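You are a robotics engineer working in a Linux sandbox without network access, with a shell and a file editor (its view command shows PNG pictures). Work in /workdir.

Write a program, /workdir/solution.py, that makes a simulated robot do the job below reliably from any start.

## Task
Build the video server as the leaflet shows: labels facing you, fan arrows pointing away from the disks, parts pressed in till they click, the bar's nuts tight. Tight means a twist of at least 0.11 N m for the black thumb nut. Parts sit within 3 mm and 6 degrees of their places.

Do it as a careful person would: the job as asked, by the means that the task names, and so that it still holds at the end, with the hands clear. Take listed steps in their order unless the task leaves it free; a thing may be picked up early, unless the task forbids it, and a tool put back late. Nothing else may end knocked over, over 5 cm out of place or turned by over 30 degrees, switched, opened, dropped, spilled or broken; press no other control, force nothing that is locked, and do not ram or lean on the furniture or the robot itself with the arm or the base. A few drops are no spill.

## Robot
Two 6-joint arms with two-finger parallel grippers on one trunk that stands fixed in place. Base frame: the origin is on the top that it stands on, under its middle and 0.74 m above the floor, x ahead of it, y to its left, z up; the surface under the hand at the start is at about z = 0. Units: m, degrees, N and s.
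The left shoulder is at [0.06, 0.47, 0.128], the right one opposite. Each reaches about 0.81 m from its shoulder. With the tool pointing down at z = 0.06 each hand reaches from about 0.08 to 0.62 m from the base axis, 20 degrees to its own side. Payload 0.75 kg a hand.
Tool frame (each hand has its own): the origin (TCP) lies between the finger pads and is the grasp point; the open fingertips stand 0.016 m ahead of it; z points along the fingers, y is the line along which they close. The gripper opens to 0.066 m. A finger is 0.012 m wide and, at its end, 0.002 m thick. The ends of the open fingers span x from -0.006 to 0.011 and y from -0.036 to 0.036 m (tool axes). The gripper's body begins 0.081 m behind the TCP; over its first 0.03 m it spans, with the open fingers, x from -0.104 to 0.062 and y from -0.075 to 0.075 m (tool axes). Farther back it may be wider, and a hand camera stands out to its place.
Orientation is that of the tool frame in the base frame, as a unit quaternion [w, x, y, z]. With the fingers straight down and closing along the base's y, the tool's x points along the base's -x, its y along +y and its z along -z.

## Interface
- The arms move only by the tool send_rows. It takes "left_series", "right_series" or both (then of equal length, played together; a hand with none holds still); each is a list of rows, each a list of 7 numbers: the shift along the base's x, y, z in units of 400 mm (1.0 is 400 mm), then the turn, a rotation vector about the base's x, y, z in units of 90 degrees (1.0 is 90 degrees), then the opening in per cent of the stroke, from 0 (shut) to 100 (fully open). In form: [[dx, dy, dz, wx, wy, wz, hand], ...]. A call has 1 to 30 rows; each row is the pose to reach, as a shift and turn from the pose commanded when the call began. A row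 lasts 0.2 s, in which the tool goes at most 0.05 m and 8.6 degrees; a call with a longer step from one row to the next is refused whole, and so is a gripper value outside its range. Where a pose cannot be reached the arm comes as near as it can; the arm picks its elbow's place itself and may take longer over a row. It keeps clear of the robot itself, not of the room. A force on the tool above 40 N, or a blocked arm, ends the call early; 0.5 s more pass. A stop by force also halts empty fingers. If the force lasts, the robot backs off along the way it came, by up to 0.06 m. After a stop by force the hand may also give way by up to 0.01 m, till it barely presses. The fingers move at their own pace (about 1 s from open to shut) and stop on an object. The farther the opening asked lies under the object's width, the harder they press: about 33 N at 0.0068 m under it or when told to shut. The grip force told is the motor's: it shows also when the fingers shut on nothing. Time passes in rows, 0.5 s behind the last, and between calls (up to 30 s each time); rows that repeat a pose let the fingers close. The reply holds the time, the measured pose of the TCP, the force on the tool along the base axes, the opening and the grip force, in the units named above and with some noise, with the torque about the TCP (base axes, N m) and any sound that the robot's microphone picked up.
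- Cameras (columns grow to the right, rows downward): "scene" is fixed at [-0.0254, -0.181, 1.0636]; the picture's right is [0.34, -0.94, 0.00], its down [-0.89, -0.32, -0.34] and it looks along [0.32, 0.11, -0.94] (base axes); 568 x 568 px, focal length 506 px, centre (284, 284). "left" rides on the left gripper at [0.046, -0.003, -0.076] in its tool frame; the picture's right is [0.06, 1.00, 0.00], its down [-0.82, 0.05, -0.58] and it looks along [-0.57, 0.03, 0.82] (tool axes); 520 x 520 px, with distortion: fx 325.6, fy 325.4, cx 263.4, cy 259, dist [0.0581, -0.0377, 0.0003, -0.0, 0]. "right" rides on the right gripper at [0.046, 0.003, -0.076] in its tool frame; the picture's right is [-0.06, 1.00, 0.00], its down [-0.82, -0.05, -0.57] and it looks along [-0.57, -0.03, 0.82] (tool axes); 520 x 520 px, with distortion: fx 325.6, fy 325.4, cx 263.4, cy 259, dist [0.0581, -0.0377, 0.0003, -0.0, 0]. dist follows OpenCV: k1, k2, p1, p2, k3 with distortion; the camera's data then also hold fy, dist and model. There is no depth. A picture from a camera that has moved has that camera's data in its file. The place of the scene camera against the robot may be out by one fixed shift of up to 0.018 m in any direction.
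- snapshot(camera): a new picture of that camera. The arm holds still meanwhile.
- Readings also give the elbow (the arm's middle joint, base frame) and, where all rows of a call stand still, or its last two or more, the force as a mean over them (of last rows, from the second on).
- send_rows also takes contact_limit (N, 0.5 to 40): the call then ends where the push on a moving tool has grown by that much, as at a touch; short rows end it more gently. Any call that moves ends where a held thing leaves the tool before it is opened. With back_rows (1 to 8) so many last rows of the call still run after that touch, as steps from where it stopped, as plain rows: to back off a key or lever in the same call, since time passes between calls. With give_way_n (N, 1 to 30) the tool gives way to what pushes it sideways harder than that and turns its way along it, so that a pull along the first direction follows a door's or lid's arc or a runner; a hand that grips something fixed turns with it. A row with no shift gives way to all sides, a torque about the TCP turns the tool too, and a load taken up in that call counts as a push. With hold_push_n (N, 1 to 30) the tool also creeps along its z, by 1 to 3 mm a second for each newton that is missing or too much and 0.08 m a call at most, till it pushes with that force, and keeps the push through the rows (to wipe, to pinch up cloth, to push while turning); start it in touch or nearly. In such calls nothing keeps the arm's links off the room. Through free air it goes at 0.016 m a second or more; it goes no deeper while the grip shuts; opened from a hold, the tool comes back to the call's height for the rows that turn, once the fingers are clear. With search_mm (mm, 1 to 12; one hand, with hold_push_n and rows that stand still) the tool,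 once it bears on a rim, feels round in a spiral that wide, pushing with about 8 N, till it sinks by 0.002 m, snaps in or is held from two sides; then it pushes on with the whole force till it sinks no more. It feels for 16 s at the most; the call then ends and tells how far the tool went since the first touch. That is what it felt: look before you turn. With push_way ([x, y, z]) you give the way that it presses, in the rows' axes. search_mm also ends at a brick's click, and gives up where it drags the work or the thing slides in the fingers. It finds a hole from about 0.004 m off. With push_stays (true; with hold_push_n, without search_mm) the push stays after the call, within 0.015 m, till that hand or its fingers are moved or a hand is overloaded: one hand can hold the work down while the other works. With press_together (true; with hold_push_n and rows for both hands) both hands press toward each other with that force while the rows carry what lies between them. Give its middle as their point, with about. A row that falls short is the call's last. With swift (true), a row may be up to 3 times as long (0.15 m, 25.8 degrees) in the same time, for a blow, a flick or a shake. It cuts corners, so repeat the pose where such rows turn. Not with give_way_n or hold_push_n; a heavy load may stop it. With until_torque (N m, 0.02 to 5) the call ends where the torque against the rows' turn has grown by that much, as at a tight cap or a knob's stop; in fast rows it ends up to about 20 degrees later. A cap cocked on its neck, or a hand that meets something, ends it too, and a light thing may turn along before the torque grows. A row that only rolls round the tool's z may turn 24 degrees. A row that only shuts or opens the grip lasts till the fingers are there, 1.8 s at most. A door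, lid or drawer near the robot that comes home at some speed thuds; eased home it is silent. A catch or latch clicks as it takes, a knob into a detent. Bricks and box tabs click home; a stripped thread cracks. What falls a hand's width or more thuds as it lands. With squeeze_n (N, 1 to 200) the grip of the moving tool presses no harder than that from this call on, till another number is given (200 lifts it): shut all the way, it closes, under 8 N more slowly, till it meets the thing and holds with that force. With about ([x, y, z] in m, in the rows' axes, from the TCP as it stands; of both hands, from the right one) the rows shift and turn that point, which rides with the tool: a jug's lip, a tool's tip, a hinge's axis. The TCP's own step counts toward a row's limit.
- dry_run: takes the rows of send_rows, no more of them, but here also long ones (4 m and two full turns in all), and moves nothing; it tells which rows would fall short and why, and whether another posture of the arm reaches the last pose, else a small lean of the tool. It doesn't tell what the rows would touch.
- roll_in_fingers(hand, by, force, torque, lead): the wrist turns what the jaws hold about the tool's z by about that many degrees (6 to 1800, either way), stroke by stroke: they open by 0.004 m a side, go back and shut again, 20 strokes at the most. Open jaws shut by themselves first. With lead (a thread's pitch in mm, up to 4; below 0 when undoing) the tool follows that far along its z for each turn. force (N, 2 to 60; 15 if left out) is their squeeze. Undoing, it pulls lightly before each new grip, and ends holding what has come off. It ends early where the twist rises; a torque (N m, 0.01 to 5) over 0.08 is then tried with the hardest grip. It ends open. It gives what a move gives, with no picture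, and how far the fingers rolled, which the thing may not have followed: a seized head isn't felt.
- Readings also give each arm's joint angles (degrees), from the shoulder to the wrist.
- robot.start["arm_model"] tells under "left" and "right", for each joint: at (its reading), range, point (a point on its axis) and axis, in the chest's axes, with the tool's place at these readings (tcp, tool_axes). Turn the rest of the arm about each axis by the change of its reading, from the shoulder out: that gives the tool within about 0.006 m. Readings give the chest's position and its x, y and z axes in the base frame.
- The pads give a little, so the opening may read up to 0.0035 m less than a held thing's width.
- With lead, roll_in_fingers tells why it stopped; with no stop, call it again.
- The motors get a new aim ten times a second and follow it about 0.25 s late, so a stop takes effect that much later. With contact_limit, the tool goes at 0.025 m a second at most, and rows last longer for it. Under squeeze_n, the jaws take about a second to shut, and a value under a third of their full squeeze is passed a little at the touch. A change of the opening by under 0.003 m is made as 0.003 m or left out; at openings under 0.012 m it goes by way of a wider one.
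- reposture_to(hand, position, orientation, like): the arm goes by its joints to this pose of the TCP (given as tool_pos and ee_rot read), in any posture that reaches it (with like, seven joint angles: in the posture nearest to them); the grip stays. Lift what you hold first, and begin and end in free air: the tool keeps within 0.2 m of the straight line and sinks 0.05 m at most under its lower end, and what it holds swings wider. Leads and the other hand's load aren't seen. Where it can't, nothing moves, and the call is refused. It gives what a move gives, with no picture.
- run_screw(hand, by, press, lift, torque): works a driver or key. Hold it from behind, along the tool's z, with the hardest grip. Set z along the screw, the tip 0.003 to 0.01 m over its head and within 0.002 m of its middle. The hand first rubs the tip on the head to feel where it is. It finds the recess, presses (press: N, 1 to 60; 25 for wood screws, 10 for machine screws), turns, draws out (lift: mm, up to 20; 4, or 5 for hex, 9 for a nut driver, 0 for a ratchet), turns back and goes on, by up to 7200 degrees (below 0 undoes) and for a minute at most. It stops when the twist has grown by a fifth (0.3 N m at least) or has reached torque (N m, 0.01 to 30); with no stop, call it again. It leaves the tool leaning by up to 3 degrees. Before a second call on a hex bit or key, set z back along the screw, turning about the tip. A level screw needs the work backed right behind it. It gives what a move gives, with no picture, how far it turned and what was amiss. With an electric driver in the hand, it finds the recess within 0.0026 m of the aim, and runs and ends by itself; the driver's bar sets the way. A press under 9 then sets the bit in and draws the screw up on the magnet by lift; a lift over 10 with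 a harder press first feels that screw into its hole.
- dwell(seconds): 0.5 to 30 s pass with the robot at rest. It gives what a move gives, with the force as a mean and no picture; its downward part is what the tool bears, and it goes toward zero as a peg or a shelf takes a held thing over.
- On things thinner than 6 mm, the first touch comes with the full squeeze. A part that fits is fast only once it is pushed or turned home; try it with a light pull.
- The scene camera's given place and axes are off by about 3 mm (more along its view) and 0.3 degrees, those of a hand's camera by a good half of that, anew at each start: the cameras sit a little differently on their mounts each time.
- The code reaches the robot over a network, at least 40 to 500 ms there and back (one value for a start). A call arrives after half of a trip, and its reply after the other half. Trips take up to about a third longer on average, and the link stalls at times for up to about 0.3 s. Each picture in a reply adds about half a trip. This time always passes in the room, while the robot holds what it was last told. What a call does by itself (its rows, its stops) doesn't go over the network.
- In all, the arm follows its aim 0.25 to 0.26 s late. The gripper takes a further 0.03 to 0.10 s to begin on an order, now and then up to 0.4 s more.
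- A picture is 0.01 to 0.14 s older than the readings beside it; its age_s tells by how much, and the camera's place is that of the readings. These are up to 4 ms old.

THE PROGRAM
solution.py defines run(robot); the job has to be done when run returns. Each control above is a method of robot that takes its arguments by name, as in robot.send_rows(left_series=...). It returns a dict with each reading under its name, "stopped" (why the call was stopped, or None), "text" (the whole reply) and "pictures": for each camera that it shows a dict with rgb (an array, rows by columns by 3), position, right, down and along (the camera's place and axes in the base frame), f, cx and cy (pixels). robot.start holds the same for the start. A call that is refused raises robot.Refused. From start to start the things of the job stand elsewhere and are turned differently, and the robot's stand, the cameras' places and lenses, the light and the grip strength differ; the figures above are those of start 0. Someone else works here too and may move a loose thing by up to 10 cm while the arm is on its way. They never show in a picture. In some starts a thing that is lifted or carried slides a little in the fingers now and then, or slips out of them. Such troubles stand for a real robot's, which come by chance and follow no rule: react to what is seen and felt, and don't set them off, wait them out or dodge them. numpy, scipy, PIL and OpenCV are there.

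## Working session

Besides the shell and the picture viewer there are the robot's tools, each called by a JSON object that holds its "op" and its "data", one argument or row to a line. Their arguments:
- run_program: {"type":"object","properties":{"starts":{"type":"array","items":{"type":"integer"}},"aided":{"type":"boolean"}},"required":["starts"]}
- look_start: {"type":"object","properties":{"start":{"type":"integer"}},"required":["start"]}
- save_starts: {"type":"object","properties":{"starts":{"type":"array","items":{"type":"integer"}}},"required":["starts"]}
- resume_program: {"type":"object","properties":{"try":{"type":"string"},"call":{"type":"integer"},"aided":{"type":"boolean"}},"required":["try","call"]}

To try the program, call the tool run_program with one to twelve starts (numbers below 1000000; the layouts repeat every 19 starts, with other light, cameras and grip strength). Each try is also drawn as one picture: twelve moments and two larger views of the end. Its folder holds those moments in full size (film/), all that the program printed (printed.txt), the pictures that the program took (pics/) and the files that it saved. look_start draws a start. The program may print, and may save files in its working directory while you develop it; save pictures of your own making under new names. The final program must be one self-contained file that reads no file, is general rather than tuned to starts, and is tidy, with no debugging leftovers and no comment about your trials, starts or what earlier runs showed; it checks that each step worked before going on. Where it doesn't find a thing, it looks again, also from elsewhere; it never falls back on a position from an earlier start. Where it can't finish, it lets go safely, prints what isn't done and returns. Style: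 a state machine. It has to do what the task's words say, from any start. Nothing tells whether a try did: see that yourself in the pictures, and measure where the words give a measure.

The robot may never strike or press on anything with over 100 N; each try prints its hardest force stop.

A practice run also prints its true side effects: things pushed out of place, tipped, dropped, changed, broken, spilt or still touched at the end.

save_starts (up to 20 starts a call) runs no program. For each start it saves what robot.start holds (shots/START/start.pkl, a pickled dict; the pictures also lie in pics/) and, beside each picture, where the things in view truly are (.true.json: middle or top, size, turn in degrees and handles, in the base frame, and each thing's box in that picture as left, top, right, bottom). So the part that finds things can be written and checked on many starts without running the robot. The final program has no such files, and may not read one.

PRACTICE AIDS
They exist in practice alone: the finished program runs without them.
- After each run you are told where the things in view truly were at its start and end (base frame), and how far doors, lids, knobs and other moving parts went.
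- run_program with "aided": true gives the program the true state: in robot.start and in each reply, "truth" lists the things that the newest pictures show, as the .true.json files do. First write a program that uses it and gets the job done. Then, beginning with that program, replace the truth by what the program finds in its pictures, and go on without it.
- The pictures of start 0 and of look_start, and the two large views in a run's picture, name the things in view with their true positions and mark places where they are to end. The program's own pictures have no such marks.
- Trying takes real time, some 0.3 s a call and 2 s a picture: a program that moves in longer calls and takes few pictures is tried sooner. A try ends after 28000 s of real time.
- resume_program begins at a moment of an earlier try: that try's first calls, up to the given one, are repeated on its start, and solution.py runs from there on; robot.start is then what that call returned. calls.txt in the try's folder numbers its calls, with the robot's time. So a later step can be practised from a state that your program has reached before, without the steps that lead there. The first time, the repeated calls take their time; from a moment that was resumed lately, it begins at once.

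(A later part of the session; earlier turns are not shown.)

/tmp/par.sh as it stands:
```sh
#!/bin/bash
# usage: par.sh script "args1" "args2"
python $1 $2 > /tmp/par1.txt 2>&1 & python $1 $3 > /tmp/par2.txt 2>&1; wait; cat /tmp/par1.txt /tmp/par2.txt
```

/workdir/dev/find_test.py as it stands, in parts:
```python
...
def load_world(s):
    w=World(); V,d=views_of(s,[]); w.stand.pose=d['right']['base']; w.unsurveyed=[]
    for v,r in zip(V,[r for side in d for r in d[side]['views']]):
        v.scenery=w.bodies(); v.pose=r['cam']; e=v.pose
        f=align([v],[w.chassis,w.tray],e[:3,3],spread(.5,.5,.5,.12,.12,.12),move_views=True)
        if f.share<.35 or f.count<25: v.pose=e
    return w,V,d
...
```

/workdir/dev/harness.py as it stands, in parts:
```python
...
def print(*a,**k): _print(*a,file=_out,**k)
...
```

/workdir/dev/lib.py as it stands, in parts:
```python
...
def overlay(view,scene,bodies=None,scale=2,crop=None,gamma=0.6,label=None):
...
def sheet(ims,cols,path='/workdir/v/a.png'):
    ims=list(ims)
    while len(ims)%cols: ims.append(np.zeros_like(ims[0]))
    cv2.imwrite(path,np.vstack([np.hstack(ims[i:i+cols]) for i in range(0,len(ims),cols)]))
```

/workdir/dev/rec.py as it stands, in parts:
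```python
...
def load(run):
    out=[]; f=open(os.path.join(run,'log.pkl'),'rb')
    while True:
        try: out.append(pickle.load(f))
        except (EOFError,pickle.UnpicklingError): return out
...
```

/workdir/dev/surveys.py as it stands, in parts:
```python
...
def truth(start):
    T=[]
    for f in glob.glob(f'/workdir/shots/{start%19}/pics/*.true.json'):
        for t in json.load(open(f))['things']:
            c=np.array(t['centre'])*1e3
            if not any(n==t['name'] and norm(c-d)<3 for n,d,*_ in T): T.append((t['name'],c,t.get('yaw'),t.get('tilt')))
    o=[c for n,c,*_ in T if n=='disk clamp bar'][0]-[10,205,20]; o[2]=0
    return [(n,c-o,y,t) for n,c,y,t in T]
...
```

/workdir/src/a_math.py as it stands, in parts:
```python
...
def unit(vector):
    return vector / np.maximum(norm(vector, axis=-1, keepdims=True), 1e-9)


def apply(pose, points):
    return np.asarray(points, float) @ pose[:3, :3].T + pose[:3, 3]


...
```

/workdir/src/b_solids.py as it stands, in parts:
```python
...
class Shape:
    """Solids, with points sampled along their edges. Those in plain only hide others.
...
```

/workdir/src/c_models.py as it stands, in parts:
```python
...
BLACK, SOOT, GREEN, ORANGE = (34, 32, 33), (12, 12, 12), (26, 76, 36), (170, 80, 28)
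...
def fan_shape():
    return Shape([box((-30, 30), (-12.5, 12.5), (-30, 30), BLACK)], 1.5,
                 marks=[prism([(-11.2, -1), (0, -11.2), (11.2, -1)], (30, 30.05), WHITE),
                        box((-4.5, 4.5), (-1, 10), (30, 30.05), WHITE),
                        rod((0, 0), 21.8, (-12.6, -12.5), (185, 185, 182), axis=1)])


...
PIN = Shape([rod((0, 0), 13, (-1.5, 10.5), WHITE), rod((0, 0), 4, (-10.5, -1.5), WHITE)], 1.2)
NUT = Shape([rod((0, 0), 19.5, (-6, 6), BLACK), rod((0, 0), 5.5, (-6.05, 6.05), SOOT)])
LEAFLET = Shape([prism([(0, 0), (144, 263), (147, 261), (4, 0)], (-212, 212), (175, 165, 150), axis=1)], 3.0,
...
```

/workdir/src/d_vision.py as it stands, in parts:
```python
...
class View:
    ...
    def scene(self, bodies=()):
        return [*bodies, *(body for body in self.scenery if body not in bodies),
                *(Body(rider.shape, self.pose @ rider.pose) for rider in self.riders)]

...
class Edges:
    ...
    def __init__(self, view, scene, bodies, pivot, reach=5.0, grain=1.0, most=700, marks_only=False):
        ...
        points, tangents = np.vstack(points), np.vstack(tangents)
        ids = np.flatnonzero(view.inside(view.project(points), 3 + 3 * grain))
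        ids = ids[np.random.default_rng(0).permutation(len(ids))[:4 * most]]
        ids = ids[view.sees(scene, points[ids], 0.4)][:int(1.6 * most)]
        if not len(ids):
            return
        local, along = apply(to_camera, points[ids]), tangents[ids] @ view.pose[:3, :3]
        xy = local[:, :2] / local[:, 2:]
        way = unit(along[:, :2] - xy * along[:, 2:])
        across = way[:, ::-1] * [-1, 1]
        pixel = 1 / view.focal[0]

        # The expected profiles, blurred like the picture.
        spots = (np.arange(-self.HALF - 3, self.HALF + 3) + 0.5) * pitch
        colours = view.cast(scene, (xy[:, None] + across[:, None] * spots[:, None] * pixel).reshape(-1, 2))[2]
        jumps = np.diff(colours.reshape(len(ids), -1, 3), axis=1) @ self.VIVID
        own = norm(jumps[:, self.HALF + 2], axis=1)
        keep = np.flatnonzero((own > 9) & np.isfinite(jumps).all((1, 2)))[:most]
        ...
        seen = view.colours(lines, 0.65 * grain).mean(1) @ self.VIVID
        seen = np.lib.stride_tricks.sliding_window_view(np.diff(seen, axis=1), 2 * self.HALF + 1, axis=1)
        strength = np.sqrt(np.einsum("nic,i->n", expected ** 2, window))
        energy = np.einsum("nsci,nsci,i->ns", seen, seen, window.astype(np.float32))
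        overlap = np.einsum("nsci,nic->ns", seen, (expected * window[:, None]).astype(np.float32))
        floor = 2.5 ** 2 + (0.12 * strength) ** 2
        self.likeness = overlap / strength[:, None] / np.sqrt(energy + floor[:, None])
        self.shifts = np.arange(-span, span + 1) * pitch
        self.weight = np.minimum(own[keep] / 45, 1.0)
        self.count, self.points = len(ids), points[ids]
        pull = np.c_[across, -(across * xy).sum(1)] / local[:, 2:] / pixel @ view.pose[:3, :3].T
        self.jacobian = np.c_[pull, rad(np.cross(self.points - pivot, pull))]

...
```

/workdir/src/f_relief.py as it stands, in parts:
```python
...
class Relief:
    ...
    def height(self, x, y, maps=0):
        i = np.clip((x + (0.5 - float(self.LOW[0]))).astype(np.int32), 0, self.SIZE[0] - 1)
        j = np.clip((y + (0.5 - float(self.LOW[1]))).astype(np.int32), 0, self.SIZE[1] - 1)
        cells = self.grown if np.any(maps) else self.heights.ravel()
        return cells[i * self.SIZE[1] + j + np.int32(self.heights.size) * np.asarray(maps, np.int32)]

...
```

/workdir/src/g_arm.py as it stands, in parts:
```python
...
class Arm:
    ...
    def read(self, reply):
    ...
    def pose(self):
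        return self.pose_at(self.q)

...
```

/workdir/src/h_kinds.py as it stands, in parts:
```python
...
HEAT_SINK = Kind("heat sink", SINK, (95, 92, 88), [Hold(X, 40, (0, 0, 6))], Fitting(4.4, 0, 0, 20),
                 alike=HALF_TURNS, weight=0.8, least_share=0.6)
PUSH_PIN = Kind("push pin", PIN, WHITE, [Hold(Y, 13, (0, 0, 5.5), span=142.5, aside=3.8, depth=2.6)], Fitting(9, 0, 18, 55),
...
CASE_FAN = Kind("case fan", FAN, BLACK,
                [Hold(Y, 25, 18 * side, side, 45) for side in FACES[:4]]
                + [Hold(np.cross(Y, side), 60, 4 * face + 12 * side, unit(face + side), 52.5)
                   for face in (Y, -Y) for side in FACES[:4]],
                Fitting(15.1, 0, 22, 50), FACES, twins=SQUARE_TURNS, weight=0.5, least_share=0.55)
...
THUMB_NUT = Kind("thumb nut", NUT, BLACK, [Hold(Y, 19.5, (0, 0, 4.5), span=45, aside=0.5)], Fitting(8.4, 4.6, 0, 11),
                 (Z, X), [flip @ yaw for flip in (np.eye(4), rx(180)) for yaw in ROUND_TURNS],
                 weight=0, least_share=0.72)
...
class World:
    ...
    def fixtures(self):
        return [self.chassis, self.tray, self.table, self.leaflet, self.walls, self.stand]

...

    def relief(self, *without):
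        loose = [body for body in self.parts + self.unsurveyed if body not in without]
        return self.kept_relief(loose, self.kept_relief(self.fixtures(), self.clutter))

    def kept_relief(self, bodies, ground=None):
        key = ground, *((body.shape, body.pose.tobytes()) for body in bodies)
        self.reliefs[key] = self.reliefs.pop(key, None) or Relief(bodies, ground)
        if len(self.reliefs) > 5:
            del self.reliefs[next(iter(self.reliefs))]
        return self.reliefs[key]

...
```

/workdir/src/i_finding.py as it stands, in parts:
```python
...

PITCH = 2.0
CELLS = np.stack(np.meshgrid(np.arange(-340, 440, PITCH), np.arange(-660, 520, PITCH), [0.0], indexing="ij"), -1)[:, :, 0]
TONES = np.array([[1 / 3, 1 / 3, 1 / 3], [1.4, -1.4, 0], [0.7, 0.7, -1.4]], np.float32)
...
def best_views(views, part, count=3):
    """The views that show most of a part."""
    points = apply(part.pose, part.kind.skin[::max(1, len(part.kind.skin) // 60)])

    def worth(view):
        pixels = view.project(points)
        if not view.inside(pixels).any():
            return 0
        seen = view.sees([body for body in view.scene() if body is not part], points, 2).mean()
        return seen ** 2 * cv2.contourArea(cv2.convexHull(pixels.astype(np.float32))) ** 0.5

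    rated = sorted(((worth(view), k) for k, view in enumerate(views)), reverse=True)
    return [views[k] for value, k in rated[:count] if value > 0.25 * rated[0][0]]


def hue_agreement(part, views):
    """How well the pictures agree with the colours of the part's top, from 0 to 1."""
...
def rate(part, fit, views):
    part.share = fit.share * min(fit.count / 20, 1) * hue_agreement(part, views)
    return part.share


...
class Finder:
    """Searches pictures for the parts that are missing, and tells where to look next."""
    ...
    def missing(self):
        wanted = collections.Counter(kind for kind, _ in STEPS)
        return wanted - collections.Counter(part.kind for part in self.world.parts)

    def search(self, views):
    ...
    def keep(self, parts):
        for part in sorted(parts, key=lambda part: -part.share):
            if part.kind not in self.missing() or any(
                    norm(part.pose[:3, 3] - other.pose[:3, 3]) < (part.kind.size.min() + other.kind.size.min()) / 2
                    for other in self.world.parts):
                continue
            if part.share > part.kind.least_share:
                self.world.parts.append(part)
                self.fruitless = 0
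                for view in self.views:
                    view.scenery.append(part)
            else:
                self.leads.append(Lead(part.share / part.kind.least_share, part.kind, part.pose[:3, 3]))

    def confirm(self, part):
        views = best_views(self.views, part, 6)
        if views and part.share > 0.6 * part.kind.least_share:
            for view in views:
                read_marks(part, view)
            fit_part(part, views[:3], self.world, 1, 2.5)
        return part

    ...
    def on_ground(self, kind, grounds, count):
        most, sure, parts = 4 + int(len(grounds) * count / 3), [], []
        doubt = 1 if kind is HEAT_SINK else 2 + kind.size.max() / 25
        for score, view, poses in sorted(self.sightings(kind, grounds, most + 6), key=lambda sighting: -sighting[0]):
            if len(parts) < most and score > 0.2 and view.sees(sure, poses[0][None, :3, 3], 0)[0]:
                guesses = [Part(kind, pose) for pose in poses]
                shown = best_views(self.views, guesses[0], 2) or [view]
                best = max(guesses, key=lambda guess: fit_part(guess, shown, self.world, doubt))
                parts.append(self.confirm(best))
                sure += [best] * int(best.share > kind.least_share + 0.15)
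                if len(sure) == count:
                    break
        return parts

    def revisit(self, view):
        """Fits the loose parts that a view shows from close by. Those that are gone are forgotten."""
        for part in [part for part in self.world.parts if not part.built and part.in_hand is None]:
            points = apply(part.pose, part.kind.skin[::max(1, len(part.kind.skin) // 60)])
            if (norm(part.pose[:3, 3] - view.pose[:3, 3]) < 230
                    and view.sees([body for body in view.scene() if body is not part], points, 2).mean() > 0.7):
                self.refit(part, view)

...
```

View /workdir/v/f6.png

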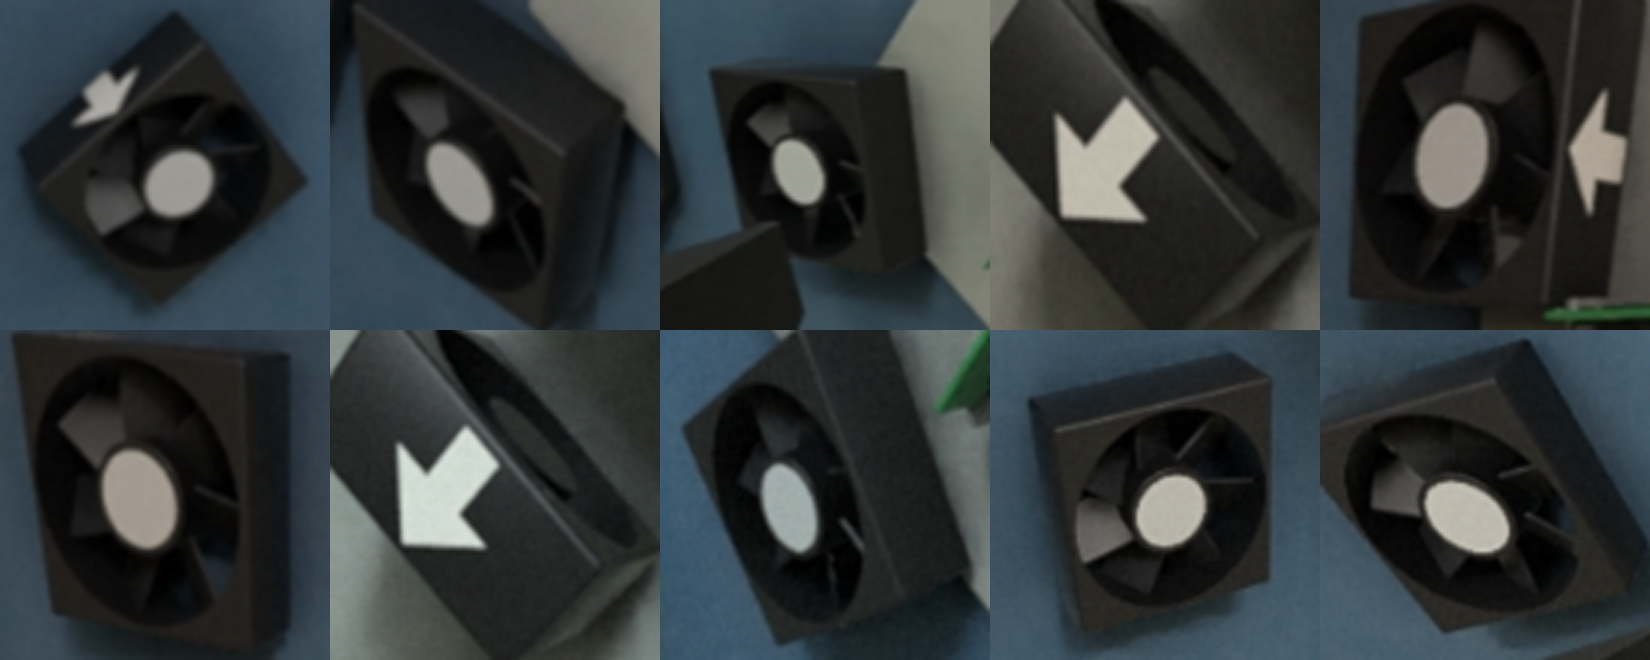

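```bash
cd /workdir; python - <<'E'
def sub(path, old, new, count=1):
    s=open(path).read()
    assert old in s, (path, old)
    open(path,'w').write(s.replace(old,new,count))
sub('src/c_models.py','''    return Shape([box((-30, 30), (-12.5, 12.5), (-30, 30), BLACK)], 1.5,''','''    return Shape([box((-30, 30), (-12.5, 12.5), (-30, 30), (42, 40, 40)),
                  rod((0, 0), 55, (-12.55, 12.55), (19, 19, 19), axis=1)], 1.5,''')
sub('src/c_models.py','''NUT = Shape([rod((0, 0), 19.5, (-6, 6), BLACK)''','''NUT = Shape([rod((0, 0), 19.7, (-6, 6), (42, 40, 40))''')
sub('src/i_finding.py','''    part.share = fit.share * min(fit.count / 20, 1) * hue_agreement(part, views)
    return part.share''','''    """How surely a fit shows the part. Chance fits come more easily from afar."""
    far = all(norm(view.pose[:3, 3] - part.pose[:3, 3]) > CLOSE_BY for view in views)
    return fit.share * min(fit.count / 20, 1) * hue_agreement(part, views) * (0.84 if far else 1)''')
sub('src/i_finding.py','''PITCH = 2.0
''','''PITCH, CLOSE_BY = 2.0, 230.0
''')
sub('src/i_finding.py',"view.pose[:3, 3]) < 230","view.pose[:3, 3]) < CLOSE_BY")
sub('src/i_finding.py',"value > 0.25 * rated[0][0]","value > 0.45 * rated[0][0]")
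sub('src/i_finding.py',"best.share > kind.least_share + 0.15","best.share > kind.least_share + 0.03")
sub('src/i_finding.py',"part.share > 0.6 * part.kind.least_share","part.share > 0.5 * part.kind.least_share")
sub('src/h_kinds.py',"weight=0.8, least_share=0.6)","weight=0.8, least_share=0.55)")
E
cat > /tmp/dbg5.py <<'E'
exec(open('/tmp/dbg4.py').read().split("ims=[]")[0])
ims=[]
for s in map(int,sys.argv[1:]):
    w,V,d=load_world(s); w.leaflet.pose=pickle.load(open('/tmp/leaflet%d.pkl'%s,'rb')); F=Finder(w); allp=[]
    keep=F.keep
    def k2(parts):
        parts=list(parts); allp.extend(p for p in parts if p.share>.35); keep(parts)
    F.keep=k2; F.search(V); T=truth(s)
    for kind in (CASE_FAN,THUMB_NUT):
        print(s,kind.name,' '.join('%s%.2f%s'%('T' if min([norm(c-p.pose[:3,3]) for n,c,y,t in T if kind.name in n]+[99])<5 else 'f',p.share,'xyz'[np.abs(p.pose[2,:3]).argmax()]) for p in allp if p.kind is kind))
    print(s,'zz missing',[k.name for k in F.missing().elements()])
    for p in w.parts:
        if p.kind is CASE_FAN:
            v=best_views(V,p,1)[0]; ims.append(overlay(v,v.scene([p]),[p],scale=3,crop=(p.pose[:3,3],55)))
sheet(ims[:10],5,'/workdir/v/f%s.png'%sys.argv[1])
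E
/tmp/par.sh /tmp/dbg5.py "0 1 2 3 4 5" "6 7 8 9 10 12" | sort -k2,3 -s
```

```text
0 case fan T0.69y T0.75y
1 case fan T0.57z T0.57z T0.72z f0.39y
2 case fan T0.75y T0.57y T0.51y f0.48x
3 case fan f0.40x f0.36y f0.35x f0.49y f0.49y
4 case fan f0.40y f0.41y f0.42x f0.42y f0.36x
5 case fan T0.70y T0.60y
6 case fan T0.71y T0.79y
7 case fan T0.41y f0.42x T0.74y f0.35x f0.37x f0.44y f0.44y
8 case fan T0.63z T0.63z
9 case fan T0.72y T0.76y
10 case fan T0.74z T0.76y
12 case fan T0.75y T0.74y
0 thumb nut T0.77z T0.81z
1 thumb nut T0.75z T0.77z T0.75z f0.56x f0.75z f0.43z f0.56x f0.72z f0.51x f0.64z f0.54x f0.49z f0.51x
2 thumb nut T0.79z T0.69z T0.67z f0.57z f0.50x f0.52z f0.41z f0.40x f0.41x f0.50x f0.53x
3 thumb nut T0.79z f0.36x f0.60x f0.43x T0.80z
4 thumb nut T0.78z T0.74z T0.74z f0.35x f0.58x f0.58x f0.68z f0.58x f0.47x f0.65x
5 thumb nut T0.75z T0.76z T0.75z f0.42x f0.52x f0.55z f0.49x f0.35x f0.52x f0.59x f0.63x f0.62x f0.58x f0.36z f0.45z
6 thumb nut T0.82z T0.74z T0.74z f0.73x f0.70z f0.55z f0.63z f0.60x f0.55x f0.79x
7 thumb nut T0.76z T0.62x T0.76z
8 thumb nut T0.76z T0.79z
9 thumb nut T0.75z T0.75z T0.78z f0.57z f0.57x f0.62z f0.48z f0.54x f0.61x f0.49x f0.72z f0.43x f0.35x f0.56x
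10 thumb nut T0.68z T0.81z T0.69z f0.68z f0.53z f0.65z f0.49x f0.41z f0.39x f0.48x f0.39z
12 thumb nut T0.54z T0.69z T0.54z f0.71x f0.53z f0.58z f0.52z f0.60z f0.43x f0.40x f0.52z f0.87x
0 zz missing []
1 zz missing []
2 zz missing ['thumb nut']
3 zz missing ['push pin', 'case fan', 'case fan', 'blue disk']
4 zz missing ['push pin', 'case fan', 'case fan']
5 zz missing []
6 zz missing []
7 zz missing ['case fan']
8 zz missing ['case fan']
9 zz missing []
10 zz missing ['thumb nut']
12 zz missing ['thumb nut']
```

View /workdir/v/f0.png

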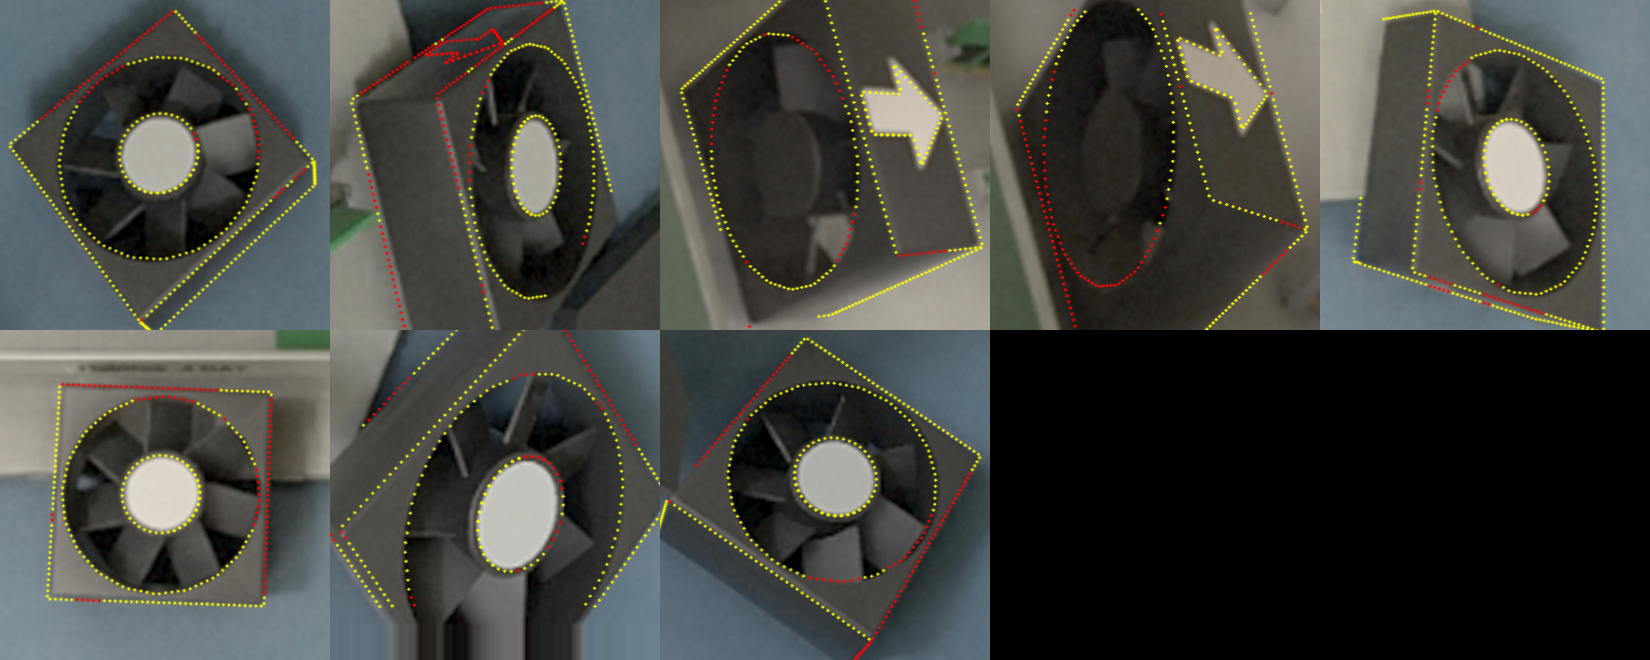

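```bash
cd /workdir; cat > /tmp/dbg6.py <<'E'
exec(open('/tmp/dbg4.py').read().split("ims=[]")[0])
ims=[]
for s in map(int,sys.argv[1:]):
    w,V,d=load_world(s); w.leaflet.pose=pickle.load(open('/tmp/leaflet%d.pkl'%s,'rb')); F=Finder(w); allp=[]
    keep=F.keep
    def k2(parts):
        parts=list(parts); allp.extend(p for p in parts if p.kind is THUMB_NUT); keep(parts)
    F.keep=k2; F.search(V); T=truth(s)
    for p in allp:
        t=min([norm(c-p.pose[:3,3]) for n,c,y,t in T if 'nut' in n]+[99])<5
        if (not t and p.share>.66) or (t and p.share<.72):
            v=best_views(V,p,1)[0]; ims.append(overlay(v,v.scene([p]),[p],scale=4,crop=(p.pose[:3,3],30),label='%d %s %.2f %s'%(s,t,p.share,p.pose[:2,3].round())))
sheet(ims[:14],7,'/workdir/v/f%s.png'%sys.argv[1])
E
/tmp/par.sh /tmp/dbg6.py "1 2 4 9" "6 10 12"; python -c "
import cv2,numpy as np
cv2.imwrite('/workdir/v/a.png',np.vstack([cv2.imread('/workdir/v/f%d.png'%k) for k in (1,6)]))"
```

```text
(no output)
```

View /workdir/v/a.png

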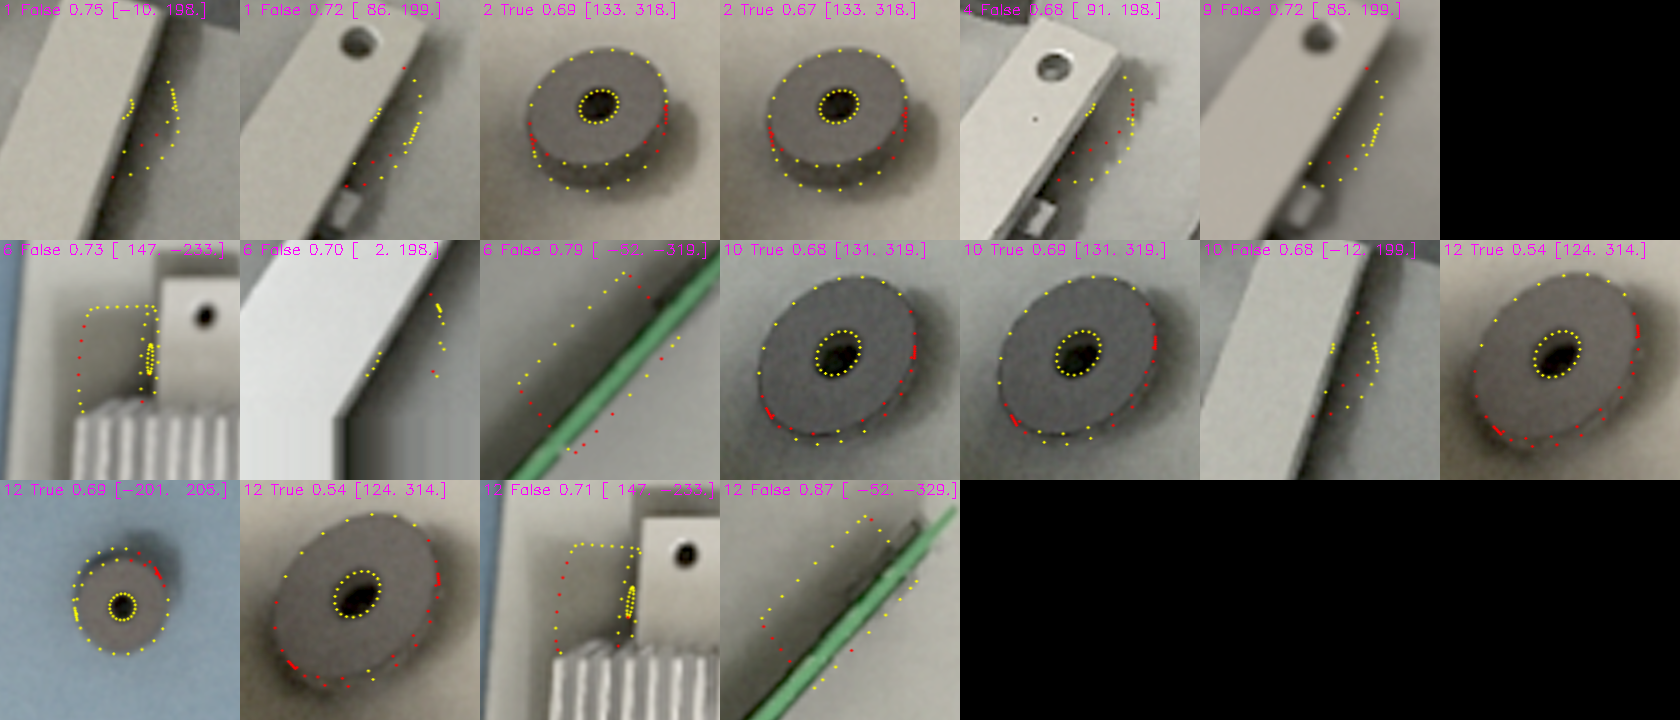

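```bash
cd /workdir; python - <<'E'
def sub(path, old, new, count=1):
    s=open(path).read()
    assert old in s, (path, old)
    open(path,'w').write(s.replace(old,new,count))
sub('src/d_vision.py','''        way = unit(along[:, :2] - xy * along[:, 2:])
''','''        way = along[:, :2] - xy * along[:, 2:]
        way, length = unit(way), np.minimum(norm(way, axis=1), 1)
''')
sub('src/d_vision.py',"self.weight = np.minimum(own[keep] / 45, 1.0)","self.weight = np.minimum(own[keep] / 45, 1.0) * length[keep]")
sub('src/i_finding.py','''            if part.kind not in self.missing() or any(
                    norm(part.pose[:3, 3] - other.pose[:3, 3]) < (part.kind.size.min() + other.kind.size.min()) / 2
                    for other in self.world.parts):
                continue
''','''            if part.kind not in self.missing() or not self.has_room(part):
                continue
''')
sub('src/i_finding.py','''    def confirm(self, part):''','''    def has_room(self, part):
        if part.carrier:
            return all(norm(part.pose[:3, 3] - other.pose[:3, 3]) > 20 for other in self.world.parts)
        points = apply(part.pose, 0.85 * part.kind.skin)
        heights = self.world.relief(cloths=False).height(points[:, 0], points[:, 1])
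        return np.mean(heights > BOARD_TOP + 3) < 0.04

    def confirm(self, part):''')
sub('src/h_kinds.py','''    def relief(self, *without):
        loose = [body for body in self.parts + self.unsurveyed if body not in without]
        return self.kept_relief(loose, self.kept_relief(self.fixtures(), self.clutter))
''','''    def relief(self, *without, cloths=True):
        loose = [body for body in self.parts + self.unsurveyed if body not in without]
        return self.kept_relief(loose, self.kept_relief(self.fixtures(), self.clutter if cloths else None))
''')
sub('src/i_finding.py',"min(fit.count / 20, 1)","min(fit.count / 16, 1)")
E
/tmp/par.sh /tmp/dbg5.py "0 1 2 3 4 5" "6 7 8 9 10 12" | sort -k2,3 -s | grep -v "case fan [Tf]"; sed -i 's/allp.extend(p for p in parts if p.share>.35)/allp.extend(p for p in parts if p.share>.35 and F.has_room(p))/' /tmp/dbg5.py
```

```text
0 thumb nut T0.79z T0.81z
1 thumb nut T0.77z T0.77z
2 thumb nut T0.79z T0.74z T0.72z f0.37x f0.39x f0.49x f0.48z f0.41z f0.43x f0.42x f0.49x f0.40x f0.52z
3 thumb nut T0.80z f0.35x f0.59x f0.43x T0.81z
4 thumb nut T0.79z T0.77z
5 thumb nut T0.76z T0.78z
6 thumb nut T0.81z T0.76z
7 thumb nut T0.78z f0.62x T0.76z
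8 thumb nut T0.78z T0.79z
9 thumb nut T0.77z T0.79z
10 thumb nut T0.73z T0.81z T0.73z f0.60z f0.57z f0.49x f0.57x f0.42x f0.50x f0.47x f0.41z
12 thumb nut T0.58z T0.74z T0.58z f0.71x f0.51z f0.41x f0.47x f0.43x f0.43x f0.39x f0.63x f0.83x
0 zz missing []
1 zz missing []
2 zz missing []
3 zz missing ['case fan', 'case fan']
4 zz missing ['push pin', 'case fan', 'case fan']
5 zz missing []
6 zz missing []
7 zz missing []
8 zz missing ['case fan']
9 zz missing []
10 zz missing []
12 zz missing ['thumb nut']
```

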